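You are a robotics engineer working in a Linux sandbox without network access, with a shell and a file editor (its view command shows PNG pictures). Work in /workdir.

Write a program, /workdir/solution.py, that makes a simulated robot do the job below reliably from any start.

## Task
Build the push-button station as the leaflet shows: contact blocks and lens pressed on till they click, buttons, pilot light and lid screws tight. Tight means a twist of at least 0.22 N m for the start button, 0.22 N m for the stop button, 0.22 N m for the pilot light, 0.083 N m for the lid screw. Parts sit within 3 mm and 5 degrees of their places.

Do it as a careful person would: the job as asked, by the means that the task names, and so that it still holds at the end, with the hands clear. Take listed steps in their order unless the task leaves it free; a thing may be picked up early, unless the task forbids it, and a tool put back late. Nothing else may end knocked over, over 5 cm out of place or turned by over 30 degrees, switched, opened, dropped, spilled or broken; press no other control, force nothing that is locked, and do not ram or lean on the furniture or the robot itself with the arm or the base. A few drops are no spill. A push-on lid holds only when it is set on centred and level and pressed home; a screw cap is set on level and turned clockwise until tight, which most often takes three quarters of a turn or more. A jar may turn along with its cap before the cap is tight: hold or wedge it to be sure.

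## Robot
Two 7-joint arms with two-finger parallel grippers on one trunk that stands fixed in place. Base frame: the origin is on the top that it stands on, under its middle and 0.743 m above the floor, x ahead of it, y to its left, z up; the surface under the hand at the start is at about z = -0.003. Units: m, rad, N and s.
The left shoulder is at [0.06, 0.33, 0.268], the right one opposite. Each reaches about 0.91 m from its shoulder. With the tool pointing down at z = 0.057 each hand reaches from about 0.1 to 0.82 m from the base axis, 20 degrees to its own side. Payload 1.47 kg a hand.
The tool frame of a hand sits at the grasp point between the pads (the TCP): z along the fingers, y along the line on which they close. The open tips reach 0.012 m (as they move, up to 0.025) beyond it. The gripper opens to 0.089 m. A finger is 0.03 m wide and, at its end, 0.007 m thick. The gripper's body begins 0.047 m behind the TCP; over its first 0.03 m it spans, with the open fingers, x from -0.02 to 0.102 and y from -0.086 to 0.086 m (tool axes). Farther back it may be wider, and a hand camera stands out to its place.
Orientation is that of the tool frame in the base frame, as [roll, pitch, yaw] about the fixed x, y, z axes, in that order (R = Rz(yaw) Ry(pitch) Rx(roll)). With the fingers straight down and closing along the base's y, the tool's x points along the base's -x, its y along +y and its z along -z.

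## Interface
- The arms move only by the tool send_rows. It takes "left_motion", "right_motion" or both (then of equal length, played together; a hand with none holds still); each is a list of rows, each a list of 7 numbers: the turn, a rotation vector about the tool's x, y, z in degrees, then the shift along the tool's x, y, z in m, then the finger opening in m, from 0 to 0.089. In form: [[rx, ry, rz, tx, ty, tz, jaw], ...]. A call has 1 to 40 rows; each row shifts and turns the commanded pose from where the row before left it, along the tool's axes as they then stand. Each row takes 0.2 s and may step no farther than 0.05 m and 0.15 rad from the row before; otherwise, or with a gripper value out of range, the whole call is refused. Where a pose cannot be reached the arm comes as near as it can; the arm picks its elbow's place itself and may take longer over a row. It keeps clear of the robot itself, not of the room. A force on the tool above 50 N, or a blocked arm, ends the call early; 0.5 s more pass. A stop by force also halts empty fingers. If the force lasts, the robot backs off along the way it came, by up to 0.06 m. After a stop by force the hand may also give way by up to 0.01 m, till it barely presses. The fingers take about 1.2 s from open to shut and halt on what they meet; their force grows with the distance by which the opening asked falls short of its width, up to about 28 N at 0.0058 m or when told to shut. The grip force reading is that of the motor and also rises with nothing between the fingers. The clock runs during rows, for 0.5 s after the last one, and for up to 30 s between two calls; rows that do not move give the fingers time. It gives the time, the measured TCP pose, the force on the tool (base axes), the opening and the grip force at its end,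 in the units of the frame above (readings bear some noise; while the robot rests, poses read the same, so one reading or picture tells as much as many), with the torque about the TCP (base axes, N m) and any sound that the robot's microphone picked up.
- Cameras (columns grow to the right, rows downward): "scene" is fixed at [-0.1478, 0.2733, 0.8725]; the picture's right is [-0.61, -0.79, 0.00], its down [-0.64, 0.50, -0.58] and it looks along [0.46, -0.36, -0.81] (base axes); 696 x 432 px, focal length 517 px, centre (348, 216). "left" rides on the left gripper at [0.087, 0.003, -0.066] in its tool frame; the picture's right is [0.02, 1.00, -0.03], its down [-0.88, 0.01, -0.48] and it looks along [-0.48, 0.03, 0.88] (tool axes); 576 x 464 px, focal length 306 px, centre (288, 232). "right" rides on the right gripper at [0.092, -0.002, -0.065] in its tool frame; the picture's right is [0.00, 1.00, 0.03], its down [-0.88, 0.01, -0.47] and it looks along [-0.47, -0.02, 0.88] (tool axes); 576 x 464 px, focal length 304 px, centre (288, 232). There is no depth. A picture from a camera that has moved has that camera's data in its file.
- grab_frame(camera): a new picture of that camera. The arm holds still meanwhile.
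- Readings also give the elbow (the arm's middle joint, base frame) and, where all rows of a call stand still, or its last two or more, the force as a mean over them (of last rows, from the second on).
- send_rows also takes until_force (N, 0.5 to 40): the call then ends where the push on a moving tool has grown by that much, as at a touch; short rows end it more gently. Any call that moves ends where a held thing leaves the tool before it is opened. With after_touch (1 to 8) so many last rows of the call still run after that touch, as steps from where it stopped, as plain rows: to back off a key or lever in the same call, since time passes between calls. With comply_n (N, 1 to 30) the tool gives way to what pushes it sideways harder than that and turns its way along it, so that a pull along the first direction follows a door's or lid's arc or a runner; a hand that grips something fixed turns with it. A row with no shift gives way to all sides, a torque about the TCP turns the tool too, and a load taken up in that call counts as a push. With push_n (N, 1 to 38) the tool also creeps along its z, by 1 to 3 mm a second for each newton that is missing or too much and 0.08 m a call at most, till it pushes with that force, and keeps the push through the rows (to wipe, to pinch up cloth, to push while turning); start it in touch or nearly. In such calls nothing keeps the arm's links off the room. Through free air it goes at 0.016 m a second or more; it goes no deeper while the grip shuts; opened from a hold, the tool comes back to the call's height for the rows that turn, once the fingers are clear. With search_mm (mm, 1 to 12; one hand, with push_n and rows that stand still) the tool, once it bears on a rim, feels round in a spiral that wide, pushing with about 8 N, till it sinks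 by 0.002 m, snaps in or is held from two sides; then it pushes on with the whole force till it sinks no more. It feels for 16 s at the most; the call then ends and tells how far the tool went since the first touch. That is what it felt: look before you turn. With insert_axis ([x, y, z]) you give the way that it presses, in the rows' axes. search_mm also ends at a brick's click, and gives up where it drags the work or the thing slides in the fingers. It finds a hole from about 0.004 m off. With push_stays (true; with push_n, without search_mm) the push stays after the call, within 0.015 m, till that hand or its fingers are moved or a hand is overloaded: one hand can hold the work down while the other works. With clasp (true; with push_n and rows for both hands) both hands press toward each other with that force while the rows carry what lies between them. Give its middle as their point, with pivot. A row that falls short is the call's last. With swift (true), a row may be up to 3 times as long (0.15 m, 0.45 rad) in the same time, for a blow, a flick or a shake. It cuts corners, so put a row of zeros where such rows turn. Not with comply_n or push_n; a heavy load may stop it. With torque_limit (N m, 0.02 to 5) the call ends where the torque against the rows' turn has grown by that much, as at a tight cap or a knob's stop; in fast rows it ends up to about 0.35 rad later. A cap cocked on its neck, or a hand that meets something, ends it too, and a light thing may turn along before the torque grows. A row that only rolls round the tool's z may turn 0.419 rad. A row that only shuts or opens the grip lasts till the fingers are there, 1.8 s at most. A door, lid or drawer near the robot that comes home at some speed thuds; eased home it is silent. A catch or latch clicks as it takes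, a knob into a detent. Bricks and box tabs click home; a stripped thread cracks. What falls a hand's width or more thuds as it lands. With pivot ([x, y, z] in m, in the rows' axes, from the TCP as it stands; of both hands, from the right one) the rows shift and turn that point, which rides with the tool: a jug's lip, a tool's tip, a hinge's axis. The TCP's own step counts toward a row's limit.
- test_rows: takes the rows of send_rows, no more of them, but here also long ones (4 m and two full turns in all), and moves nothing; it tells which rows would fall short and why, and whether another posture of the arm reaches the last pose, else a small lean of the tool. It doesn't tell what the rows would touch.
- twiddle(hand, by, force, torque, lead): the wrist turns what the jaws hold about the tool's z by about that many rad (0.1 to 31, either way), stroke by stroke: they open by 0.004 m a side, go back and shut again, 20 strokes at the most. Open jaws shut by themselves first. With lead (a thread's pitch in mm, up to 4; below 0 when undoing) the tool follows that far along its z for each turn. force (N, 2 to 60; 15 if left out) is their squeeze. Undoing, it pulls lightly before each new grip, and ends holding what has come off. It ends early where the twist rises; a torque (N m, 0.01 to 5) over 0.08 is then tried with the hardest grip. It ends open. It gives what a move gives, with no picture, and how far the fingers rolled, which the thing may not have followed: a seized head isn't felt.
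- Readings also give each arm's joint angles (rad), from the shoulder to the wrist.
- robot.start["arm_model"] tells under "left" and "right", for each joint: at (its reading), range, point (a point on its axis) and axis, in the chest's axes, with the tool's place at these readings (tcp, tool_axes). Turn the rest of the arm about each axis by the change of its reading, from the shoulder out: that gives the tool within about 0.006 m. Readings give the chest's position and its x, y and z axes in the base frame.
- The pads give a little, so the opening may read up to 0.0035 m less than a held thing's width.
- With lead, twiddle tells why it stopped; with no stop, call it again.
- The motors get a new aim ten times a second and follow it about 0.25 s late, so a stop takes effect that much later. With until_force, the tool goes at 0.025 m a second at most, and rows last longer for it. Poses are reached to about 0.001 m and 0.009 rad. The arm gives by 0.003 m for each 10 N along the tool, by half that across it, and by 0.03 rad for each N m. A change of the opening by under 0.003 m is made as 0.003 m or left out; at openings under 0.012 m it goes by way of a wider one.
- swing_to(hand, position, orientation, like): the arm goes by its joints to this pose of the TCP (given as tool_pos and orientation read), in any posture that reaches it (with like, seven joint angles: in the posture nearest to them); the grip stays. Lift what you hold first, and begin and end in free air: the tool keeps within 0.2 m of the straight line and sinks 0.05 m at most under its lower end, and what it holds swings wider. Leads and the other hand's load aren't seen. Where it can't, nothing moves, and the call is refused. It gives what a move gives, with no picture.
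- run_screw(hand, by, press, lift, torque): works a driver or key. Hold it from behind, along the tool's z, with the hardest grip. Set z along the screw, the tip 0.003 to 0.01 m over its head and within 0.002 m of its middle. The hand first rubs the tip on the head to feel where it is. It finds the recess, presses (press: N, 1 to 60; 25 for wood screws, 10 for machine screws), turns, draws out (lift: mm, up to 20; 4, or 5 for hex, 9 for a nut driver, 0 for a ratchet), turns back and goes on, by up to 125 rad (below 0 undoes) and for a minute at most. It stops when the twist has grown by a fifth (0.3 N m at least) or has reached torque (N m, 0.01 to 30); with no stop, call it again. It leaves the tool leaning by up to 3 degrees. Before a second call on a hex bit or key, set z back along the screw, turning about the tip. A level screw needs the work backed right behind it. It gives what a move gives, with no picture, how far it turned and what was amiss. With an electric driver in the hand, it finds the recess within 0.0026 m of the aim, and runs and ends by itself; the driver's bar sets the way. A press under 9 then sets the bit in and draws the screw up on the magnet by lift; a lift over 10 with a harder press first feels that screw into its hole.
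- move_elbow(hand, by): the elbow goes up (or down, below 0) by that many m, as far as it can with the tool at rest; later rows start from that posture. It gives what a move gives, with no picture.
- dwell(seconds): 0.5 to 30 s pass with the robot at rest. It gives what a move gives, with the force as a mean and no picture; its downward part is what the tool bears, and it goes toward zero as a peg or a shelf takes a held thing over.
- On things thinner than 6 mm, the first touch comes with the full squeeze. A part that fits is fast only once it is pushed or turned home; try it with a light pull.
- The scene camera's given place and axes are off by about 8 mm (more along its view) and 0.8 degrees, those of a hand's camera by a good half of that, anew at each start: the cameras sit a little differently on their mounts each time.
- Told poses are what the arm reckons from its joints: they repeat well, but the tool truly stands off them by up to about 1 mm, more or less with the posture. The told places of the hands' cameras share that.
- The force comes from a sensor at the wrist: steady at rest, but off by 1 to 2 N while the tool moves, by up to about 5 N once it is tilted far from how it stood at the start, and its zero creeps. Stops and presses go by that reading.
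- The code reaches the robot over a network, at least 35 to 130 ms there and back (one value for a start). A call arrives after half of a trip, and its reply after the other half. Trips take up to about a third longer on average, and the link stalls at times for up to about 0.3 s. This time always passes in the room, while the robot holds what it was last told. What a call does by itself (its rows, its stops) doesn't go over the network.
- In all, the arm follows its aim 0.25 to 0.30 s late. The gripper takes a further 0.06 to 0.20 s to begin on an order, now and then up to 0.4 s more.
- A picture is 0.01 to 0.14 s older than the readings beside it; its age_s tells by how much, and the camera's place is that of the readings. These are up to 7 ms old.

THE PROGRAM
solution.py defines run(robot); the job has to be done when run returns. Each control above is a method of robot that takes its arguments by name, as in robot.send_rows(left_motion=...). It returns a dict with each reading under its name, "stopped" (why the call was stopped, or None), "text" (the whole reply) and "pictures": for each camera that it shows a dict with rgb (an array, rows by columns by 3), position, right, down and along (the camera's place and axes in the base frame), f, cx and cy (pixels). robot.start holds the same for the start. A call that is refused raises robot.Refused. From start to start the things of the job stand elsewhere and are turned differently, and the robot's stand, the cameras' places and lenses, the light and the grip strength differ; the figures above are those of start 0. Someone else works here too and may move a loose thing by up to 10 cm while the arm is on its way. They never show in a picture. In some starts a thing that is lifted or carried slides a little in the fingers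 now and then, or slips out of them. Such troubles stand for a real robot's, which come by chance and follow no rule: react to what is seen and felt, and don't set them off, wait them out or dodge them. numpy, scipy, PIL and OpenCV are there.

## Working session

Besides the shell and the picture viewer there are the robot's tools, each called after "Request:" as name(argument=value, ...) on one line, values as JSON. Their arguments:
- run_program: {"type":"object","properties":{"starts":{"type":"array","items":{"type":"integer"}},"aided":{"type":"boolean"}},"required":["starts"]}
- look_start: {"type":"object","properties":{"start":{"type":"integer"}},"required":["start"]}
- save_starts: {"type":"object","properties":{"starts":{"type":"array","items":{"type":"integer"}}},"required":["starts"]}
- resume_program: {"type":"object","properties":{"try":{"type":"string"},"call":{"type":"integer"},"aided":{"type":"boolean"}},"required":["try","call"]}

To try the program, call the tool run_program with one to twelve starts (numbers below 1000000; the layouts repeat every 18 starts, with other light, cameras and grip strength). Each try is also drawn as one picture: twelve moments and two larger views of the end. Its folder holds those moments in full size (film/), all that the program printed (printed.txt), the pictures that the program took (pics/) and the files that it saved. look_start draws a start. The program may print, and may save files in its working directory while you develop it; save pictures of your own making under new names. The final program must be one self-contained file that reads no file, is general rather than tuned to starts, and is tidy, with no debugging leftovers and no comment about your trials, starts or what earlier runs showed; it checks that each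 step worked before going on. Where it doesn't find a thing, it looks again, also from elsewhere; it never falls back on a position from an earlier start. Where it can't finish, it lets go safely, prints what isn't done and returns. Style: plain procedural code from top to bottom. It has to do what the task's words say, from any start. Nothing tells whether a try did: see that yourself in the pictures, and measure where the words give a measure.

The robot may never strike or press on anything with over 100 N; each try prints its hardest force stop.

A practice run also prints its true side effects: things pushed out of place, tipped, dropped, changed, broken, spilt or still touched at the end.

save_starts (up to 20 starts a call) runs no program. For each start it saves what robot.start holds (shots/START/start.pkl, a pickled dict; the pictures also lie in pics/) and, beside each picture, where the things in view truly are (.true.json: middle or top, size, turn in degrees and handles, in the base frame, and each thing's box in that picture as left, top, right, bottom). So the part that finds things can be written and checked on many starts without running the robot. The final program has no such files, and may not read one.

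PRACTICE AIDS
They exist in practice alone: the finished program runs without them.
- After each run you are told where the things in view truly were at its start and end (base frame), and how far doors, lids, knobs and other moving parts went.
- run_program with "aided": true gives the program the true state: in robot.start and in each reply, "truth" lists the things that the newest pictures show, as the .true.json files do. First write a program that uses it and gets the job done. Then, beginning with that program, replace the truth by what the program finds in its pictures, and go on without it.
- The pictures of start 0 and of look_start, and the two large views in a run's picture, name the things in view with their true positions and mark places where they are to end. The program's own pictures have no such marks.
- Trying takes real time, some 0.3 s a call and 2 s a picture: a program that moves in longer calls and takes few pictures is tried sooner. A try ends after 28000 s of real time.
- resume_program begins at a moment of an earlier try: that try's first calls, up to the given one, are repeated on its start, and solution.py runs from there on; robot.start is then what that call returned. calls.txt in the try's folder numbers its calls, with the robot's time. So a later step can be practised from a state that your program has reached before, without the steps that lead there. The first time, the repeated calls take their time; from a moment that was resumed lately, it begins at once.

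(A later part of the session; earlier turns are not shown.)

```bash
cd /workdir && cat src/p4_motion.py
```

```text
# ---------------------------------------------------------------- arms: kinematics and room

def load_arms(start):
    chest, axes = np.array(start["chest position"]), np.array(start["chest axes"]).T
    S["arm"] = {}
    for hand in HANDS:
        model = start["arm_model"][hand]
        S["arm"][hand] = {"at": np.array(model["at"]), "range": np.array(model["range"]),
                          "point": np.array(model["point"]) @ axes.T + chest, "axis": unit(model["axis"]) @ axes.T,
                          "tcp": axes @ model["tcp"] + chest, "R": spin(rotvec(axes @ np.array(model["tool_axes"]).T))}


def shoulder(hand):
    return S["arm"][hand]["point"][0]


def forward(hand, q):
    """Tool places, tool axes, joint points and joint axes for an array of postures."""
    arm = S["arm"][hand]
    R, t, points, axes = np.tile(np.eye(3), (len(q), 1, 1)), np.zeros((len(q), 3)), [], []
    for i, (point, axis) in enumerate(zip(arm["point"], arm["axis"])):
        points.append(R @ point + t)
        axes.append(R @ axis)
        R = R @ spin(np.outer(q[:, i] - arm["at"][i], axis))
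        t = points[-1] - R @ point
    return R @ arm["tcp"] + t, R @ arm["R"], np.stack(points, 1), np.stack(axes, 1)


def inverse(hand, p, R, q, rounds=30):
    """Postures with a high elbow for arrays of poses, starting from q, and what they miss by."""
    low, high = S["arm"][hand]["range"].T + [[0.1], [-0.1]]
    low[5], low[6], high[6] = 0.15, low[6] - 0.04, high[6] + 0.04
    for k in range(rounds):
        p0, R0, points, axes = forward(hand, q)
        miss = np.c_[p - p0, 0.3 * rotvec(R @ R0.transpose(0, 2, 1))][..., None]
        JT = np.concatenate([np.cross(axes, p0[:, None] - points), 0.3 * axes], 2)
        drift = (-q * [0, 0, 0.3, 0, 0.05, 0, 0] * (k < rounds - 5))[..., None]
        for _ in range(2):
            J = JT.transpose(0, 2, 1)
            step = (drift + JT @ np.linalg.solve(J @ JT + 1e-4 * np.eye(6), miss - J @ drift))[..., 0]
            JT = JT * ~((q <= low) & (step < 0) | (q >= high) & (step > 0))[..., None]
        q = np.clip(q + step / np.maximum(1, np.abs(step).max(1, keepdims=True) / 0.5), low, high)
    return q, norm(miss[..., 0])


def strain(hand, q):
    """A cost that grows as postures near a joint's stop, a stretched arm or a straight wrist."""
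    low, high = S["arm"][hand]["range"].T
    slack = np.minimum(q - low, high - q)
    return (np.sum(np.maximum(0.45 - slack, 0) ** 2, 1) * 12 + np.abs(q[:, 2]) + 0.25 * np.abs(q[:, 4])
            + 0.08 * np.abs(q[:, 6]) + 4 * np.maximum(0.9 - q[:, 3], 0) + 3 * np.maximum(0.45 - q[:, 5], 0)
            + np.maximum(-0.9 - q[:, 1], 0) + np.maximum(np.abs(q[:, 4]) - 1.3, 0))


def postures(hand, poses):
    """The easiest posture for each pose and its cost, which is infinite out of reach."""
    p, R = (np.array([pose[k] for pose in poses]) for k in (0, 1))
    wrist = p - 0.25 * R[:, :, 2] - shoulder(hand)
    swivel = np.arctan2(wrist[:, 1], wrist[:, 0]) * np.sign(S["arm"][hand]["axis"][0][2])
    seeds = np.repeat([[0, 0, 0, 2, 0, 1.2, roll] for roll in (-2.0, 0.0, 2.0)], len(p), axis=0)
    seeds[:, 0] = np.tile(swivel, 3)
    q, miss = inverse(hand, np.tile(p, (3, 1)), np.tile(R, (3, 1, 1)), seeds)
    cost = np.where(miss < 0.5 * MM, strain(hand, q), np.inf).reshape(3, -1)
    return q.reshape(3, -1, 7)[cost.argmin(0), np.arange(len(p))], cost.min(0)


def gripper_boxes(jaw):
    """Low and high corners of the boxes that hold one half of the gripper, in tool axes."""
    w, t = jaw / MM / 2, pad_tip(jaw) / MM
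    return np.array([[(-15.7, w, -47), (15.7, w + 7, t + 1)], [(-7.5, w, -47), (7.5, w + 14, t - 14)],
                     [(-19, w, -47), (19, w + 28, t - 38)], [(-20, 0, -80), (20, max(w + 42, 60), -47)],
                     [(20, 0, -140), (102, 24, -47)], [(-40, 0, -150), (40, 60, -77)],
                     [(-46, 0, -290), (46, 46, -150)]]) * MM


def lowest(boxes, up):
    """The least height of the gripper's boxes over the tool point, for an upward way in tool axes."""
    ups = np.array([up, up * [1, -1, 1]])[:, None]
    return np.minimum(boxes[:, 0] * ups, boxes[:, 1] * ups).sum(-1).min()


def over_table(p, R, jaw):
    return p[2] - S["table"] + lowest(gripper_boxes(jaw)[2:], R[2])


def clearance(p, R, jaw, cloud):
    """The gripper's distance from the cloud and the wall; the table counts for all but the fingers."""
    boxes, (normal, distance) = gripper_boxes(jaw), S["wall"]
    least = min(over_table(p, R, jaw), distance - p @ normal + lowest(boxes, -normal @ R) - 0.05)
    local = (cloud - p) @ R
    local[:, 1] = np.abs(local[:, 1])
    local = local[(local[:, 1] < 0.13) & (np.abs(local[:, 0] - 0.03) < 0.12) & (local[:, 2] < 0.07)]
    for k, (low, high) in enumerate(boxes):
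        out = np.maximum(low - local, local - high)
        gap = norm(np.maximum(out, 0)).min(initial=0.04)
        least = min(least, gap if k < 3 else gap - 4 * MM)
    return min(least, 0.036)


def arm_clearance(hand, q, cloud):
    """The distance of the wrist and forearm from the table, the wall and the cloud, for one posture."""
    points = forward(hand, q[None])[2][0]
    spine = points[5] + np.linspace(0, 1, 6)[:, None] * (points[3] - points[5])
    tall = cloud[cloud[:, 2] > spine[:, 2].min() - 0.11]
    wall = S["wall"][1] - (spine @ S["wall"][0]).max() - 0.03
    return min(norm(tall[:, None] - spine).min(initial=1.0), spine[:, 2].min() - S["table"], wall) - 0.06


def obstacles(without=(), coarse=False):
    """Points on the fixtures and on the parts that are not in a hand."""
    parts = [part for part in S["parts"] if part["t"] is not None and "held" not in part
             and not any(part is other for other in without)]
    cloud = np.vstack([S["fixtures"]] + [to_world(part, part["shape"]["cloud"]) for part in parts])
    if coarse:
        cell = np.floor(cloud / 0.012).astype(np.int64) @ [1, 1000, 1000000]
        cloud = cloud[np.unique(cell, return_index=True)[1]]
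    return cloud


# ---------------------------------------------------------------- arms: moves

def command(control, **arguments):
    S["last"] = getattr(S["robot"], control)(**arguments)
    return S["last"]


def reading(hand, name):
    return np.array(S["last"][f"{hand}_{name}"], float)


def tool(hand):
    return reading(hand, "tool_pos"), Rotation.from_euler("xyz", reading(hand, "orientation")).as_matrix()


def aim(hand):
    """The pose from which the next row starts: the last one asked, unless the free tool reads otherwise."""
    (p, R), (p0, R0) = tool(hand), S["aim"].get(hand, tool(hand))
    if norm(reading(hand, "force")) > 2.5:
        return p0, R0
    if norm(p - p0) > 1.3 * MM or norm(rotvec(R0.T @ R)) > 0.012:
        return p, R
    return p0 + 0.3 * (p - p0), R0 @ spin(0.3 * rotvec(R0.T @ R))


def send(hand, rows, **options):
    for first in range(0, len(rows), 40):
        motion = [[float(value) for value in row] for row in rows[first:first + 40]]
        reply = command("send_rows", **{f"{hand}_motion": motion}, **options)
        if reply["stopped"] or "push_n" in options:
            S["aim"].pop(hand, None)
        if reply["stopped"]:
            break
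    return reply


def hold_still(hand, rows=1, **options):
    return send(hand, [[0] * 6 + [S["jaw"][hand]]] * rows, **options)


def set_jaw(hand, jaw):
    S["jaw"][hand] = float(np.clip(jaw, 0, OPEN))
    hold_still(hand)
    return float(reading(hand, "width"))


def move(hand, p, R=None, step=0.035, **options):
    """Takes the tool along a straight line."""
    p0, R0 = aim(hand)
    twist = np.zeros(3) if R is None else rotvec(R0.T @ R)
    count = int(np.ceil(max(norm(p - p0) / step, norm(twist) / 0.13, 1)))
    rows = [[*np.degrees(twist / count), *((p - p0) @ R0 @ spin(twist * k / count) / count), S["jaw"][hand]]
            for k in range(count)]
    S["aim"][hand] = p, R0 if R is None else R
    return send(hand, rows, **options)


def line_poses(start, end, gap=0.03):
    twist = rotvec(start[1].T @ end[1])
    shares = np.linspace(0, 1, int(max(norm(end[0] - start[0]) / gap, norm(twist) / 0.25)) + 2)
    return start[0] + np.outer(shares, end[0] - start[0]), start[1] @ spin(np.outer(shares, twist))


def follow(hand, q, start, end):
    """The posture in which a straight move ends, or None where the arm cannot follow it."""
    for p, R in zip(*line_poses(start, end, 0.06)):
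        q, miss = inverse(hand, p[None], R[None], q[None], 8)
        q = q[0]
        if miss[0] > MM:
            return None
    return q


def path_clearance(hand, places, axes, cloud):
    """The least room that the gripper and what it holds have along these poses."""
    least = min(clearance(p, R, max(S["jaw"][hand], 0.04), cloud) for p, R in zip(places, axes))
    for part in S["parts"]:
        if part.get("held") == hand:
            offset, axes_in_hand = part["in hand"]
            points = part["shape"]["cloud"][::len(part["shape"]["cloud"]) // 40] * S["scale"] @ axes_in_hand.T + offset
            for p, R in zip(places, axes):
                world = points @ R.T + p
                near = cloud[(cloud[:, 2] > world[:, 2].min() - 0.04) & (norm(cloud - p) < 0.2)]
                least = min(least, norm(near[:, None] - world).min(initial=1.0) - 0.008, world[:, 2].min() - S["table"])
    return least


def raised(hand, pose, q, height):
    """The pose lifted to a height, rolled away from the wrist's stop and drawn in where the arm is too short."""
    p, R, arm = vec(*pose[0][:2], max(pose[0][2], height)), pose[1], S["arm"][hand]
    rise = p[2] - pose[0][2]
    roll = np.clip(np.clip(q[6], -2.7, 2.7) - q[6], -4 * rise, 4 * rise)
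    wrist = p - 0.25 * R[:, 2] - shoulder(hand)
    excess = norm(wrist[:2]) - np.sqrt(max(0.68 ** 2 - wrist[2] ** 2, 0.01))
    return p - unit(wrist * [1, 1, 0]) * np.clip(excess, 0, rise), R @ spin(roll * arm["axis"][6] @ arm["R"])


def swing_clearance(hand, q0, q1, cloud):
    path = q0 + np.outer(np.linspace(0, 1, int(np.abs(q1 - q0).max() / 0.12) + 4), q1 - q0)
    places, axes = forward(hand, path)[:2]
    return min(path_clearance(hand, places, axes, cloud), min(arm_clearance(hand, q, cloud) for q in path[::2]),
               places[:, 2].min() - S["table"] - 0.04)


def travel(hand, p, R):
    """Takes the hand from free air to a pose in free air, over whatever stands between."""
    if S["working"] != hand:
        idle, S["working"] = S["working"], hand
        park(idle)
        S["table"] = S["level"].get(hand, S["table"])
    return fly(hand, p, R)


def park(hand):
    """Takes the hand out to its side or, where the wall is near, up beside its shoulder."""
    side, (normal, distance) = np.sign(shoulder(hand)[1]), S["wall"]
    room = distance - shoulder(hand) @ normal - 0.19
    azimuth, out = side * 80, vec(0.34, 0, 0.08)
    if room < 0.25:
        azimuth, out = heading(normal) - side * np.degrees(np.arccos(np.clip(room / 0.26, -1, 1))), vec(0.26, 0, 0.2)
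    fly(hand, shoulder(hand) + turn(EZ, azimuth) @ out, pointing_down(azimuth))


def swing(hand, q, pose, splits=2):
    """Goes by the joints to a posture; a swing that is refused is tried in halves."""
    try:
        command("swing_to", hand=hand, position=pose[0].tolist(), like=q.tolist(),
                orientation=Rotation.from_matrix(pose[1]).as_euler("xyz").tolist())
    except S["robot"].Refused:
        half = (reading(hand, "joint angles") + q) / 2
        between = [value[0] for value in forward(hand, half[None])[:2]]
        return splits > 0 and swing(hand, half, between, splits - 1) and swing(hand, q, pose, splits - 1)
    S["aim"][hand] = pose
    return not S["last"]["stopped"]


def fly(hand, p, R):
    cloud, start, q0 = obstacles(coarse=True), tool(hand), reading(hand, "joint angles")
    q1 = postures(hand, [(p, R)])[0][0]
    if norm(p - start[0]) < 0.15 and norm(rotvec(start[1].T @ R)) < 0.6:
        places, axes = line_poses(start, (p, R), 0.015)
        q = follow(hand, q0, start, (p, R))
        room = min(0.02, 0.8 * path_clearance(hand, places[[0, -1]], axes[[0, -1]], cloud))
        if q is not None and np.abs(q - q1).max() < 0.5 and path_clearance(hand, places, axes, cloud) >= room:
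            return not move(hand, p, R)["stopped"]
    for height in S["table"] + np.array([0.09, 0.12, 0.15, 0.19, 0.25, 0.32, 0.39]):
        q0 = reading(hand, "joint angles")
        over_start, over_goal = raised(hand, tool(hand), q0, height), raised(hand, (p, R), q1, height)
        qa, qb = follow(hand, q0, tool(hand), over_start), follow(hand, q1, (p, R), over_goal)
        if qb is None or swing_clearance(hand, q0 if qa is None else qa, qb, cloud) < (0.018 if height < 0.35 else 0):
            continue
        if norm(over_start[0] - tool(hand)[0]) > 5 * MM and move(hand, *over_start)["stopped"]:
            return False
        if swing(hand, qb, over_goal):
            if norm(over_goal[0] - p) > 2 * MM:
                move(hand, p, R)
            return not S["last"]["stopped"] and norm(tool(hand)[0] - p) < 0.01
        if S["last"]["stopped"]:
            return False
    return False
```

```bash
cd /workdir && cat src/p5_survey.py
```

```text
# ---------------------------------------------------------------- maps of the table

def cell_points(z=0.0):
    return np.dstack(np.meshgrid(np.arange(MAP_SIZE[0]), np.arange(MAP_SIZE[1]), [0])) * CELL + vec(*MAP_CORNER, z)


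def on_map(view, image, z):
    """The image as it falls on the map's cells at this height."""
    camera = np.array([[view["f"], 0, view["mid"][0]], [0, view["f"], view["mid"][1]], [0, 0, 1]]) @ view["C"].T
    warp = camera @ np.c_[EX * CELL, EY * CELL, vec(*MAP_CORNER, z) - view["c"]]
    ahead = warp[2, 0] * np.arange(MAP_SIZE[0]) + warp[2, 1] * np.arange(MAP_SIZE[1])[:, None] + warp[2, 2] > 0
    return cv2.warpPerspective(image, warp, MAP_SIZE, flags=cv2.INTER_NEAREST | cv2.WARP_INVERSE_MAP) * ahead


def cell_of(points):
    index = np.clip(np.round((points[..., :2] - MAP_CORNER) / CELL).astype(int), 0, np.array(MAP_SIZE) - 1)
    return index[..., 1], index[..., 0]


def disc(cells):
    return cv2.getStructuringElement(cv2.MORPH_ELLIPSE, (2 * cells + 1, 2 * cells + 1))


def plain_patches(view):
    """Labels the smooth patches whose tint is near the table's; the wall is one of them."""
    tone = cv2.GaussianBlur(tones(view), (0, 0), 2)
    slope = np.hypot(*(cv2.Sobel(tone[..., 2], cv2.CV_32F, k, 1 - k) for k in (0, 1))) / 8
    plain = (norm(tone[..., :2] - S["tint"][view["hand"]]) < 0.15) & (slope < 0.013) & (paint(view) > 0)
    return cv2.connectedComponents(cv2.erode(np.uint8(plain), disc(3)), connectivity=4, ltype=cv2.CV_16U)[1]


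def find_wall(views):
    """Grows the known table top; the wall rises at that edge of it which has plain surface beyond."""
    points, top = cell_points(), S["home"]
    patches = [on_map(view, plain_patches(view), S["table"]) * (norm(points - view["c"]) < 1.0) for view in views]
    bare = [on_map(view, paint(view), S["table"]) & bit("table") > 0 for view in views]
    plain = sum(labels > 0 for labels in patches)
    for _ in range(4):
        votes = 0
        for labels, mask in zip(patches, bare):
            known = np.bincount(labels[top & mask], minlength=labels.max() + 1) / (np.bincount(labels.ravel()) + 1)
            votes = votes + ((known > 0.04)[labels] & mask & (labels > 0))
        pieces = cv2.connectedComponents(cv2.erode(np.uint8(S["home"] | (votes > 0.5 * plain)), disc(1)))[1]
        top = pieces == np.median(pieces[S["home"]])
    S["top"] = top
    top, plain = (points[::3, ::3][mask[::3, ::3]] for mask in (top, plain > 0))
    best = -1
    for azimuth in range(-75, 76):
        normal = turn(EZ, azimuth)[:, 0]
        edge = np.percentile(top @ normal, 99.8)
        score = np.sum(top @ normal > edge - 0.05) * (50 + np.sum(np.abs(plain @ normal - edge - 0.1) < 0.08))
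        if score > best:
            best, S["wall"] = score, (normal, edge + 0.012)


def carve(view):
    """Lowers the height map wherever the view looks through to the bare table."""
    bare = cv2.erode(np.uint8(paint(view) & bit("table") > 0), disc(1))
    for height in LAYERS:
        clear = on_map(view, bare, S["table"] + height) > 0
        S["height"][clear] = np.minimum(S["height"][clear], height)
        if abs(height - 0.15) < MM:
            S["aloft"] &= ~clear


def colour_votes(views, colour, z):
    """Per cell, the share of the views that show this colour at this height."""
    votes, seen = np.zeros((2,) + MAP_SIZE[::-1], np.float32)
    for view in views:
        flat = on_map(view, paint(view), z)
        votes += flat & bit(colour) > 0
        seen += flat > 0
    return votes / np.maximum(seen, 1), seen


# ---------------------------------------------------------------- finding parts

def views_of(point, views, most):
    """The nearest views that have the point in sight."""
    showing = [view for view in views if unblocked(view, point + lattice([EX, EY], [0.01] * 2, 0.01)).all()]
    return sorted(showing, key=lambda view: norm(view["c"] - point))[:most]


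def main_colour(kind):
    marks = {"base": "black", "lid": "yellow", "lens": "amber", "screw": "metal", "start": "green", "stop": "red",
             "pilot": "white"}
    return marks.get(kind.split()[0], kind.split()[0])


def likely_places(kind, way, views, allowed):
    """Where patches of the kind's colour and size show in the views."""
    body = resting(kind, way, np.zeros(3))
    shape = body["shape"]
    marked = (shape["colour"] == COLOURS.index(main_colour(kind))) & ((shape["normal"] @ way.T)[:, 2] > 0.5)
    top = to_world(body, shape["skin"][marked] if marked.any() else shape["skin"])
    votes = colour_votes(views, main_colour(kind), np.median(top[:, 2]))[0] * allowed
    width = max(0.7 * np.sqrt(top[:, :2].var(0).sum()) / CELL, 1.5)
    soft = cv2.GaussianBlur(votes, (0, 0), width)
    halo = cv2.GaussianBlur(votes, (0, 0), 2.5 * width)
    peaks = (soft == cv2.dilate(soft, disc(int(width)))) & (soft > 0.1) & (halo < 0.75 * soft)
    return cell_points(middle(body)[2])[peaks][np.argsort(-(soft - halo)[peaks])]


def search(kind, way, place, views, span=None, others=()):
    """The best fit of a part that rests this way near the place, with its mark."""
    size = norm(np.ptp(S["shapes"][kind]["cloud"], axis=0))
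    span = span or 0.006 + 0.15 * size
    shifts = lattice([EX, EY], [span] * 2, max(span / 9, 1.2 * MM))
    trials = []
    for yaw in np.arange(0, 1 if is_round(kind) and abs(way[2, 2]) > 0.99 else 360, 4 if size > 0.1 else 12):
        body = resting(kind, turn(EZ, yaw) @ way, place)
        shift, score = best_shift(body, views, shifts, 2.0, others)
        trials.append((score, {**body, "t": body["t"] + shift}))
    scores = np.array([score for score, _ in trials])
    peaks = np.flatnonzero((scores >= np.roll(scores, 1)) & (scores >= np.roll(scores, -1)))
    fits = [refine(trials[k][1], views, ON_TABLE, others) for k in peaks[np.argsort(-scores[peaks])][:4]]
    return max(({**fit, "mark": judge(fit, views, others)} for fit in fits), key=lambda fit: fit["mark"])


def convincing(fit):
    return fit["mark"] > LEAST_MARK.get(fit["kind"], 0.28)


def overlap(a, b):
    """The larger share of either body's outline points that lie within the other."""
    return max(inside(one["shape"], to_body(one, to_world(two, two["shape"]["cloud"][::5])), 1.5 * MM).mean()
               for one, two in ((a, b), (b, a)))


def sightings(kind, way, views, allowed, most):
    found = []
    for place in likely_places(kind, way, views, allowed)[:most]:
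        near = views_of(place, views, 3)
        if near:
            found.append(search(kind, way, place, near))
    return found


def table_top():
    """The cells within the outline of the known table top."""
    outline = cv2.convexHull(cv2.findNonZero(np.uint8(S["top"])))
    return cv2.fillConvexPoly(np.zeros(MAP_SIZE[::-1], np.uint8), outline, 1) > 0


def open_ground():
    """The table top but for the robot's feet and the leaflet."""
    blocked = cv2.dilate(opened(S["height"] > 0.07, 18), disc(18)) & opened(S["height"] > 0, 15)
    feet = np.min([norm(cell_points()[..., :2] - foot[:2]) for foot in (*map(shoulder, HANDS), 0 * EZ)], 0) < 0.07
    return table_top() & (blocked == 0) & ~feet


def find_parts(wanted, views, allowed):
    """Gives each wanted part the best fit of its kind that no other part has taken."""
    for attempt in range(3):
        found = []
        for kind in sorted({part["kind"] for part in wanted if part["t"] is None}):
            for way in resting_ways(kind)[attempt:attempt + 1]:
                found += sightings(kind, way, views, allowed, 14 if kind == "screw" else 3 if kind in ("base", "lid") else 8)
        for fit in sorted(found, key=lambda fit: -fit["mark"] - 0.1 * (fit["kind"] != "screw")):
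            free = [part for part in wanted if part["kind"] == fit["kind"] and part["t"] is None]
            taken = [part for part in S["parts"] if part["t"] is not None and "held" not in part]
            if free and convincing(fit) and all(overlap(fit, part) < 0.4 for part in taken):
                free[0].update(fit)


def footprints(parts):
    mask = np.zeros(MAP_SIZE[::-1], np.uint8)
    for part in parts:
        cells = np.int32(cell_of(to_world(part, part["shape"]["cloud"]))[::-1]).T.copy()
        cv2.fillConvexPoly(mask, cv2.convexHull(cells), 1)
    return mask


def opened(mask, cells):
    return cv2.morphologyEx(np.uint8(mask), cv2.MORPH_OPEN, disc(cells))


def map_fixtures():
    """Points on all that stands on the table but the parts: stands, the screwdriver, the leaflet and the robot."""
    parts, points = footprints(part for part in S["parts"] if part["t"] is not None), cell_points()
    standing, from_wall = (S["height"] > 0.006) & table_top(), S["wall"][1] - points @ S["wall"][0]
    cores = opened(standing & (cv2.dilate(parts, disc(4)) == 0), 3)
    height = S["height"] * standing * cv2.dilate(cores, disc(4)) * (cv2.dilate(parts, disc(1)) == 0)
    handle = cv2.dilate(opened(S["aloft"] & (height > 0.03), 3), disc(2)) > 0
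    height[handle] = np.maximum(height[handle], 0.23)
    leaflet = opened((height > 0) & (from_wall > 0) & (from_wall < 0.3), 35)
    if leaflet.any():
        foot = np.percentile(from_wall[leaflet > 0], 99.5) + 0.006
        face = (cv2.dilate(leaflet, disc(18)) > 0) & (from_wall < foot)
        height[face] = np.minimum(height, 2.4 * (foot - from_wall))[face]
    for hand in HANDS:
        out = (points - shoulder(hand))[..., :2]
        height[np.abs(out).max(-1) < 0.08] = 0.015 * (height > 0)[np.abs(out).max(-1) < 0.08]
        height[norm(out) < 0.066] = LAYERS[-1]
    height[norm(points) < 0.056] = LAYERS[-1]
    clouds = []
    for low, high in zip(LAYERS, LAYERS[1:]):
        above = np.uint8(height > low + MM)
        outer = (above > cv2.erode(above, disc(2))) | (above > 0) & (height < high + MM)
        gap = 2 if low < 0.06 else 4
        clouds.append(points[::gap, ::gap][outer[::gap, ::gap]] + EZ * (S["table"] + high - 2 * MM))
    S["fixtures"], S["taken"] = np.vstack(clouds), (height > 0) | ~table_top()


# ---------------------------------------------------------------- looking around

def snap(hand):
    picture = S["robot"].grab_frame(camera=hand)["pictures"][hand]
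    return make_view(picture, hand, tool(hand), float(reading(hand, "width")))


def camera_pose(hand, target, distance, R):
    """The tool pose with these axes whose camera has the target in its middle."""
    place, along = S["camera"][hand]
    return target - R @ (place + distance * along), R


def learn_tint(hand, views):
    """The table's tint in this hand's camera, from the ground between the shoulders and the hands."""
    points = cell_points(S["table"])[S["home"]][::20]
    seen = np.vstack([sample(tones(view), project(view, points[unblocked(view, points)]))[:, :2] for view in views])
    tint = np.median(seen, 0)
    for radius in (0.15, 0.08, 0.06):
        tint = np.median(seen[norm(seen - tint) < max(radius, np.percentile(norm(seen - tint), 10))], 0)
    S["tint"][hand] = tint


def begin(robot):
    S.update(robot=robot, last=robot.start, scale=1.0, table=-0.005, parts=[], working="left", camera={}, aim={},
             tint={}, level={}, jaw={hand: OPEN for hand in HANDS}, mount={hand: np.zeros(6) for hand in HANDS},
             wall=(EX, 0.55), shapes=kit_shapes(), height=np.full(MAP_SIZE[::-1], LAYERS[-1], np.float32),
             aloft=np.ones(MAP_SIZE[::-1], bool))
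    load_arms(robot.start)
    corners = []
    for hand in HANDS:
        picture, (p, R) = robot.start["pictures"][hand], tool(hand)
        S["camera"][hand] = ((picture["position"] - p) @ R, picture["along"] @ R)
        corners += [shoulder(hand) * [1, 0.6, 0] + 0.04 * EX, 0.75 * p]
    home = cv2.convexHull(np.int32(cell_of(np.array(corners))[::-1]).T.copy())
    S["home"] = cv2.fillConvexPoly(np.zeros(MAP_SIZE[::-1], np.uint8), home, 1) > 0
    S["fixtures"] = lattice([EX, EY], [0.6, 0.8], 0.03) + vec(0.5, 0, 0.25)


def look_around(hand):
    """Pictures all round from near the hand's start; they also show how its camera sits."""
    p, R = tool(hand)
    out = (p - shoulder(hand)) * [1, 1, 0]
    move(hand, vec(*p[:2], max(p[2], 0.36)))
    place, views = vec(*(shoulder(hand) + unit(out) * min(norm(out), 0.36))[:2], 0.36), []
    side = np.sign(np.cross(out, R[:, 0])[2])
    for roll, jaw in ((135, OPEN), (45, 0.05), (-45, 0.015), (-135, OPEN)):
        S["jaw"][hand] = jaw
        move(hand, place, pointing_down(heading(out) + side * roll))
        views.append(snap(hand))
    rough_mount(hand, views)
    for view in views:
        set_mount(view, S["mount"][hand])
    learn_tint(hand, views)
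    return views


def view_from(hand, target, distance, leans, azimuths=range(0, 360, 30)):
    """A picture with the target in its middle, from the easiest of these poses; None if there is none."""
    choices = [(azimuth, lean) for azimuth in azimuths for lean in leans]
    poses = [camera_pose(hand, target, distance, pointing_down(*choice)) for choice in choices]
    q, cost = postures(hand, poses)
    cost += [0.04 * abs(lean - leans[0]) + 0.2 * norm(rotvec(R.T @ tool(hand)[1])) for (_, lean), (_, R) in zip(choices, poses)]
    cloud = obstacles(coarse=True)
    for k in np.argsort(cost)[:np.isfinite(cost).sum()]:
        if min(path_clearance(hand, *zip(poses[k]), cloud), arm_clearance(hand, q[k], cloud)) > 0.02:
            return snap(hand) if travel(hand, *poses[k]) else None
    return None


def nearest_hand(point):
    return min(HANDS, key=lambda hand: norm(point - shoulder(hand)))


def sweep(offset):
    """Pictures straight down on the table, in rows along the wall."""
    normal, distance = S["wall"]
    along = np.cross(EZ, normal)
    centre = np.mean([S["robot"].start[f"{hand}_tool_pos"] for hand in HANDS], 0) @ along
    spots = [normal * (distance - back - offset) + along * (centre + side + offset) + 0.41 * EZ
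             for side in (0.42, 0.21, 0, -0.21, -0.42) for back in (0.26, 0.5)]
    views, top = [], table_top()
    for hand in sorted(HANDS, key=lambda hand: hand != S["working"]):
        for spot in spots:
            if nearest_hand(spot) == hand and top[cell_of(spot)]:
                views.append(view_from(hand, spot, 0, (28, 14, 0)))
    return [view for view in views if view]


def calibrate(views):
    """Finds the lid and the base, and from them the kit's scale, the table's height and the cameras' seats."""
    base, lid = S["parts"][:2]
    fits = []
    for S["scale"] in (0.95, 1.0, 1.05):
        fits += [(fit["mark"], S["scale"], fit) for fit in sightings("lid", np.eye(3), views, open_ground(), 2)]
    if not fits:
        return False
    _, S["scale"], fit = max(fits, key=lambda entry: entry[0])
    lid.update(fit)
    fine_mount(nearest_hand(lid["t"]), views, [lid], (6, 4, 3, 2, 2, 1))
    S["table"] = lid["t"][2]
    find_parts([base], views, open_ground())
    if base["t"] is None:
        return False
    map_fixtures()
    scales = []
    for hand in sorted(HANDS, key=lambda hand: hand != S["working"]):
        near = min((lid, base), key=lambda part: norm(part["t"] - shoulder(hand)) + 0.25 * (part is base))
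        close = [view_from(hand, middle(near), 0.2, (0, 14, -10, 28), range(first, first + 120, 20))
                 for first in (0, 120, 240)]
        views += [view for view in close if view]
        fine_mount(hand, views, [base, lid])
        S["level"][hand] = near["t"][2]
        scales += [S["scale"]] * (1 + 10 * sum(map(bool, close)) * (2 if near is lid else 1))
    S["scale"], S["table"] = np.mean(scales), S["level"][S["working"]]
    return True


def survey():
    """Finds the wall, the fixtures and the parts; what stays unfound is looked for from elsewhere."""
    views = look_around("left") + look_around("right")
    find_wall(views)
    park("right")
    S["parts"] = [{"kind": kind, "shape": S["shapes"][kind], "t": None} for kind in KINDS]
    known = False
    for offset in (0, 0.08, -0.08):
        views += sweep(offset)
        find_wall(views)
        for view in views:
            carve(view)
        known = known or calibrate(views)
        if known:
            find_parts(S["parts"], views, open_ground())
            map_fixtures()
        if all(part["t"] is not None for part in S["parts"]):
            break
    return views
```

```bash
cd /workdir && cat src/p6_handle.py; cat dev/hooks_log.py dev/x.py
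```

```text
# ---------------------------------------------------------------- choosing grips
# A grip holds the tool's pose in the part's frame. A floor is a plane in that frame, as an upward
# way and a height, that the fingertips must stay above.

def floor_under(body):
    """The floor that the table makes for a body."""
    return body["R"][2], S["table"] - body["t"][2] + 0.9 * MM


def grips(kind, floors, offsets=(0,)):
    """The grips that cover most of a face of the part and keep the fingertips above the floors."""
    found, scale, ups = [], S["scale"], np.array([up for up, _ in floors])
    turning = (ups @ ups[0]).min() < 0.7
    for axis, width, half, foot, top in grip_faces(kind, ups[0]):
        if np.abs(ups @ axis).max() > 0.45:
            continue
        centre = vec(*S["shapes"][kind]["middle"][:2], (foot + top) / 2 * MM) * scale
        face = lattice([np.cross(axis, EZ), EZ], [half, (top - foot) / 2], 0.7) * MM * scale
        width, down = width * MM * scale, -unit(ups[0] - axis * (axis @ ups[0]))
        for lean in range(-80, 81, 8) if turning else (0, -12, 12, -24, 24, -40, 40):
            ahead = turn(axis, lean) @ down
            if (ups @ ahead).max() > -0.12:
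                continue
            side, slides = np.cross(axis, ahead), np.arange(-14, 14.1) * MM
            depths = np.full(len(slides), (face @ ahead).max() + 5 * MM)
            for up, height in floors:
                spare = (centre + np.outer(slides, side)) @ up - height - 15.7 * MM * abs(side @ up)
                depths = np.minimum(depths, (spare - (width / 2 + 7 * MM) * abs(axis @ up)) / -(ahead @ up))
            cover = np.minimum(14.6 * MM - np.abs(face @ side - slides[:, None]), depths[:, None] - MM - face @ ahead)
            cover = np.clip(cover / (2 * MM), 0, 1).mean(1)
            best = np.argmax(cover * (1 - 8 * np.abs(slides)))
            for k in {int(np.clip(best + offset, 0, len(slides) - 1)) for offset in offsets}:
                if cover[k] > (0.08 if turning else 0.005):
                    p = centre + side * slides[k] + ahead * (depths[k] - pad_tip(width) - MM)
                    cost = 0.6 * (1 - cover[k]) + 0.03 * abs(k - best) + (0 if turning else 0.04 * abs(lean))
                    found += [{"p": p, "R": np.c_[sign * side, sign * axis, ahead], "width": width, "cost": cost}
                              for sign in (1, -1)]
    return found


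def grip_pose(body, grip):
    return body["t"] + body["R"] @ grip["p"], body["R"] @ grip["R"]


def grip_costs(hand, pairs, cloud):
    """For pairs of body and grip: what reach and lack of room cost; infinite where it cannot be done."""
    poses = [grip_pose(body, grip) for body, grip in pairs]
    if not poses:
        return np.zeros(0)
    q, cost = postures(hand, poses)
    for k in np.flatnonzero(np.isfinite(cost)):
        (p, R), jaw = poses[k], pairs[k][1]["width"] + 4 * MM
        near = cloud[np.abs(cloud[:, :2] - (p - 0.1 * R[:, 2])[:2]).max(1) < 0.22]
        room = min(clearance(p + EZ * lift, R, jaw, near) for lift in (0, 0.04))
        room = min(room, arm_clearance(hand, q[k], cloud[::4]))
        cost[k] += 1.5 * (1 - min(room / 0.015, 1)) ** 2 + 0.002 / room if room > 0.4 * MM else np.inf
    return cost


def choose(body, part, goals, choices):
    """The best hand, grip and goal for taking the part from the body's pose to a goal, with the cost."""
    cloud, plans = obstacles([part]), []
    choices = [grip for grip in choices if over_table(*grip_pose(goals[0], grip), grip["width"]) > 8 * MM]
    for hand in HANDS:
        first = grip_costs(hand, [(body, grip) for grip in choices], cloud) + [grip["cost"] for grip in choices]
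        ranked = np.argsort(first)[:min(np.isfinite(first).sum(), max(240 // len(goals), 3))]
        pairs = [(goal, choices[k]) for k in ranked for goal in goals]
        costs = grip_costs(hand, pairs, cloud) + np.repeat(first[ranked], len(goals)) + 0.5 * (hand != S["working"])
        plans += [(cost + goal.get("cost", 0), hand, grip, goal) for cost, (goal, grip) in zip(costs, pairs)]
    return min(plans, key=lambda plan: plan[0], default=(np.inf, None, None, None))


def free_spots(part, hands, count=4):
    """Clear places on the table near the part that all these hands reach well."""
    others = [other for other in S["parts"] if other is not part and other["t"] is not None]
    room = cv2.distanceTransform(np.uint8(~S["taken"] & (footprints(others) == 0)), cv2.DIST_L2, 5) * CELL
    points = cell_points(S["table"])
    score = 10 * np.minimum(room, 0.1) - 0.5 * norm(points - middle(part)) - 0.5 * norm(points - S["parts"][0]["t"])
    for hand in hands:
        score -= 8 * np.maximum(np.abs(norm(points[..., :2] - shoulder(hand)[:2]) - 0.42) - 0.12, 0)
    score[(room < 0.012 + norm(np.ptp(part["shape"]["cloud"], axis=0)) / 2)
          | (points @ S["wall"][0] > S["wall"][1] - 0.18)] = -np.inf
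    spots = []
    while len(spots) < count and np.isfinite(score.max()):
        spots.append(points.reshape(-1, 3)[score.argmax()])
        score[norm(points - spots[-1]) < 0.08] = -np.inf
    return spots


# ---------------------------------------------------------------- taking and setting down

def hold(hand, part, offset, axes):
    """Notes how the part sits in the hand."""
    p, R = tool(hand)
    part.update({"held": hand, "in hand": (offset, axes), "t": p + R @ offset, "R": R @ axes})


def tool_for(part, goal):
    """The tool pose that brings the held part to the goal."""
    offset, axes = part["in hand"]
    R = goal["R"] @ axes.T
    return goal["t"] - R @ offset, R


def neighbours(part):
    return [other for other in S["parts"] if other is not part and other["t"] is not None
            and norm(middle(other) - middle(part)) < (0.14 if {other["kind"], part["kind"]} & {"base", "lid"} else 0.07)]


def settle(part, views):
    """A fresh fit of a part on the table, if it still lies about where it did."""
    others, body = neighbours(part), resting(part["kind"], part["R"], middle(part))
    body["t"] = body["t"] + best_shift(body, views, lattice([EX, EY], [5 * MM] * 2, 0.6 * MM), 1.5, others)[0]
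    fit = refine(body, views, ON_TABLE, others, reaches=(6, 4, 3, 2, 2, 1))
    return {**fit, "mark": judge(fit, views, others)}


def fit_in_hand(hand, part, view):
    hold(hand, part, *part["in hand"])
    p, R = tool(hand)
    fit = refine(part, [view], (1.5 * MM, 0.3 * MM, 1.5 * MM, 0.005, 0.05, 0.005), frame=R, reaches=(6, 4, 3, 2, 2, 1))
    note("in hand", part["kind"], mm((fit["t"] - part["t"]) @ R), np.degrees(rotvec(fit["R"] @ part["R"].T) @ R).round(1), judge(fit, [view]))
    hold(hand, part, (fit["t"] - p) @ R, R.T @ fit["R"])


def descend(hand, p, R, force=4.0, before=3 * MM, beyond=3 * MM):
    """Goes down to the pose and a little beyond, the last bit slowly; tells whether it touched."""
    reply = move(hand, p + EZ * before, R, step=0.01, until_force=force + 4)
    if not reply["stopped"]:
        reply = move(hand, p - EZ * beyond, R, step=MM, until_force=force)
    return bool(reply["stopped"])


def rise(hand, height):
    return move(hand, aim(hand)[0] + EZ * height, step=0.02)


def pick(hand, part, grip):
    p, R = grip_pose(part, grip)
    room = clearance(p, R, grip["width"], obstacles([part]))
    if not travel(hand, p + 0.065 * EZ, R):
        return False
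    set_jaw(hand, grip["width"] + 2 * np.clip(room - 1.5 * MM, 2 * MM, 6 * MM))
    fit = settle(part, [snap(hand)])
    note("settle", part["kind"], mm(fit["t"] - part["t"]), np.degrees(rotvec(fit["R"] @ part["R"].T)).round(1), fit["mark"])
    part.update(fit)
    p, R = grip_pose(part, grip)
    move(hand, p + 0.045 * EZ, R)
    move(hand, p, R, step=0.01, until_force=8)
    width = set_jaw(hand, 0)
    p, R = tool(hand)
    offset = (part["t"] - p) @ R
    offset[1] = -(grip["p"] @ grip["R"])[1]
    hold(hand, part, offset, grip["R"].T)
    rise(hand, 0.05)
    return True


def let_go(hand, part, gap=4 * MM):
    hold(hand, part, *part["in hand"])
    del part["held"]
    set_jaw(hand, reading(hand, "width") + 2 * gap + 1.5 * MM)


def set_down(hand, part, goal):
    p, R = tool_for(part, goal)
    if not travel(hand, p + 0.04 * EZ, R):
        return False
    fit_in_hand(hand, part, snap(hand))
    descend(hand, *tool_for(part, goal))
    let_go(hand, part)
    rise(hand, 0.06)
    part.update(resting(part["kind"], goal["R"], middle(part)))
    return True


def upright(body):
    return body["R"][2, 2] > 0.85


def stagings(part, ways, hands):
    """Poses on clear places in which the part could be set down for a new grip."""
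    return [resting(part["kind"], turn(EZ, yaw) @ way, spot)
            for way in ways for spot in free_spots(part, hands) for yaw in range(0, 360, 30)]


def plan_step(part, goals, floor):
    """The next carry of the part: to a goal if a grip allows it, else to a place with better grips."""
    kind = part["kind"]
    offsets = (0, -4, 4) if family(kind) in ("block", "grommet") else (0,)

    def last_carry(body):
        choices = grips(kind, [floor_under(body), floor], offsets)
        return choose(body, part, goals, [grip for grip in choices if kind == "screw" or grip["R"][2, 2] < -0.999
                                          and (family(kind) != "plate" or abs(grip["R"][1, 1]) > 0.9)])

    def carry(body, targets):
        return choose(body, part, targets, grips(kind, [floor_under(body), floor_under(targets[0])]))

    plan = last_carry(part)
    if plan[0] < 6:
        return plan, True
    hands = [min(HANDS, key=lambda hand: norm(goals[0]["t"] - shoulder(hand)))]
    ready = stagings(part, resting_ways(kind)[:1] if kind == "screw" else [np.eye(3)], hands)
    if kind != "screw":
        plan = carry(part, ready)
    if plan[0] > 3.5:
        same = stagings(part, [nearest_way(part)], hands)
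        for body in same[:24]:
            body["cost"] = 1 + min((last_carry(body) if kind == "screw" else carry(body, ready[:12:4]))[0], 8) / 2
        plan = min(plan, carry(part, same[:24]), key=lambda plan: plan[0])
    return plan, False


def nearest_way(body):
    """The body's axes, levelled to the nearest way in which it can rest on the table."""
    up = body["R"][2]
    if is_round(body["kind"]):
        tilt = min((angle_between(way[2], EZ) for way in resting_ways(body["kind"])),
                   key=lambda tilt: abs(tilt - angle_between(up, EZ)))
        level = turn(np.cross(EZ, up) + 1e-9 * EX, tilt)[:, 2]
    else:
        level = np.sign(up) * (np.abs(up) == np.abs(up).max())
    return body["R"] @ turn(np.cross(level, up) + 1e-9 * EX, angle_between(level, up))

import pickle, time
_LOG=open('log.txt','w')
def log(*a): print(*a,file=_LOG,flush=True)
_T0=time.time(); _command=command; _N=[0]
def command(control, **kw):
    t=time.time(); _N[0]+=1
    try: r=_command(control, **kw)
    except S['robot'].Refused as e:
        log(_N[0],control,'REFUSED',e); raise
    h=kw.get('hand') or ('left' if 'left_motion' in kw else 'right')
    opt={k:(np.round(v,3).tolist() if not isinstance(v,str) else v) for k,v in kw.items() if 'motion' not in k and k not in('hand','like','orientation')}
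    extra=[l for l in r['text'].split('\n') if not l.startswith(('clock','left_','right_','chest','left joints allow','right joints allow'))]
    extra=[l.replace('the force on the tool changed by as much as was asked','TOUCH').replace("; the commanded pose now lies on the row's line, as far along as the tool got",'') for l in extra]
    log(_N[0],'%.1f/%.0f'%(r['clock'],time.time()-_T0),control,h[0],len(kw.get(h+'_motion',[])),opt,np.round(np.array(r[h+'_tool_pos'])*1000,1).tolist(),'F',r[h+'_force'],'T',r[h+'_wrist_torque'],'w',r[h+'_width'],'g',r[h+'_grasp_force'],'q',np.round(r[h+'_joint angles'],1).tolist(),*extra)
    return r
_snap=snap
def snap(hand):
    _N[0]+=1
    r = S["robot"].grab_frame(camera=hand); picture=r["pictures"][hand]
    if 'truth' in r: pickle.dump(r['truth'],open('t%04d.pkl'%_N[0],'wb')); _TR[:]=r['truth']
    args=(picture, hand, tool(hand), float(reading(hand, "width")))
    pickle.dump(args,open('v%04d.pkl'%_N[0],'wb')); log(_N[0],'snap',hand,'%.0f'%(time.time()-_T0))
    return make_view(*args)

import sys as _sys
def checkpoint(name):
    d={k:v for k,v in S.items() if k not in ('robot','shapes','last')}
    d['parts']=[{k:v for k,v in p.items() if k!='shape'} for p in S['parts']]
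    d['N']=_N[0]; d['last']={k:v for k,v in S['last'].items() if k!='pictures'}
    pickle.dump(d,open('ck_%s.pkl'%name,'wb')); log('CHECKPOINT',name,_N[0])
def restore(robot,path):
    d=pickle.load(open(path,'rb')); _N[0]=d.pop('N'); S.update(d); S['robot']=robot; S['shapes']=kit_shapes(); S['last']={**S['last'],**robot.start}; S['aim']={}
    for p in S['parts']: p['shape']=S['shapes'][p['kind']]
def mm(v): return np.round(np.asarray(v)*1000,1).tolist()
def show_parts():
    log('scale',S['scale'],'table',S['table'],'wall',heading(S['wall'][0]),S['wall'][1],{h:mm(S['mount'][h]) for h in HANDS})
    for p in S['parts']: log(' ',p['kind'],None if p['t'] is None else (mm(middle(p)),round(heading(p['R'][:,1])-90),round(angle_between(p['R'][:,2],EZ)),round(p.get('mark',0),2)))
def note(*a): log('   #',*a)
_TR=[]
def truth(name): return [(t['centre'],t['yaw'],t['tilt']) for t in _TR if name in t['name']]

def seat(part,x,y,z,yaw=0):
    base=S['parts'][0]
    return {"kind":part['kind'],"shape":part['shape'],"t":to_world(base,vec(x,y,z)*MM),"R":base['R']@turn(EZ,yaw),"yaw":yaw}
def bring(part,goals,floor):
    for k in range(4):
        t=time.process_time()
        (cost,hand,grip,goal),last=plan_step(part,goals,floor)
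        note('plan',part['kind'],round(cost,2),hand,last,mm(grip['p']),'lean',round(angle_between(grip_pose(part,grip)[1][:,2],-EZ)),mm(goal['t']),round(time.process_time()-t,1))
        assert pick(hand,part,grip) and reading(hand,'width')>grip['width']-0.004
        if last: return hand,goal
        assert set_down(hand,part,goal)
def fit_station(view,held):
    base,lid=S['parts'][:2]; main=lid if 'seat' in lid else base
    others=[p for p in S['parts'] if p is not main and p is not base and ('seat' in p or p is held) and (main is base or p is held or p['seat'][2]>40)]
    b=dict(main); b['t']=b['t']+best_shift(b,[view],lattice([EX,EY],[4*MM]*2,0.8*MM),1.5,others)[0]
    fit=refine(b,[view],(0.003,0.003,0.0005,0.001,0.001,0.02),others,reaches=(6,4,3,2,2,1))
    note('station',mm(fit['t']-main['t']),np.degrees(rotvec(fit['R']@main['R'].T)).round(2),judge(fit,[view],others))
    base['R']=turn(EZ,heading(fit['R'][:,0])); base['t']=fit['t']-(EZ*24.1*MM*S['scale'] if main is lid else 0)
    for p in S['parts']:
        if 'seat' in p: s=seat(p,*p['seat']); p['t'],p['R']=s['t'],s['R']
def where(hand,part):
    hold(hand,part,*part['in hand']); return mm(to_body(S['parts'][0],part['t']))
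def over(part,x,y,z,yaws,floor,high,low):
    hand,goal=bring(part,[seat(part,x,y,z,k) for k in yaws],(EZ,floor*MM*S['scale'])); yaw=goal['yaw']
    assert travel(hand,*tool_for(part,seat(part,x,y,high,yaw)))
    if part['kind']=='lid':
        assert travel(hand,*tool_for(part,seat(part,x,-95,high,yaw)))
    view=snap(hand); fit_in_hand(hand,part,view); fit_station(view,part)
    move(hand,*tool_for(part,seat(part,x,y,low+15,yaw)))
    move(hand,*tool_for(part,seat(part,x,y,low+3,yaw)),step=0.01,until_force=8)
    return hand,yaw
def probe(hand,part,x,y,zs,yaw,fmax):
    for z in zs:
        r=move(hand,*tool_for(part,seat(part,x,y,z,yaw))); note(z,where(hand,part))
        if r[hand+'_force'][2]>fmax: break
def finish(hand,part,s,gap=0.002):
    let_go(hand,part,gap); rise(hand,0.06); part['seat']=s; st=seat(part,*s); part['t'],part['R']=st['t'],st['R']; view=snap(hand); fit_station(view,None)
    fit=refine(part,[view],(0.002,0.002,0.002,0.03,0.03,0.03),neighbours(part))
    note('placed',mm(to_body(S['parts'][0],fit['t'])),judge(fit,[view],neighbours(part)))
def press(hand,part,f):
    hold_still(hand,6,push_n=f); note(where(hand,part))
    hold_still(hand,6,push_n=1); note(where(hand,part))
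```

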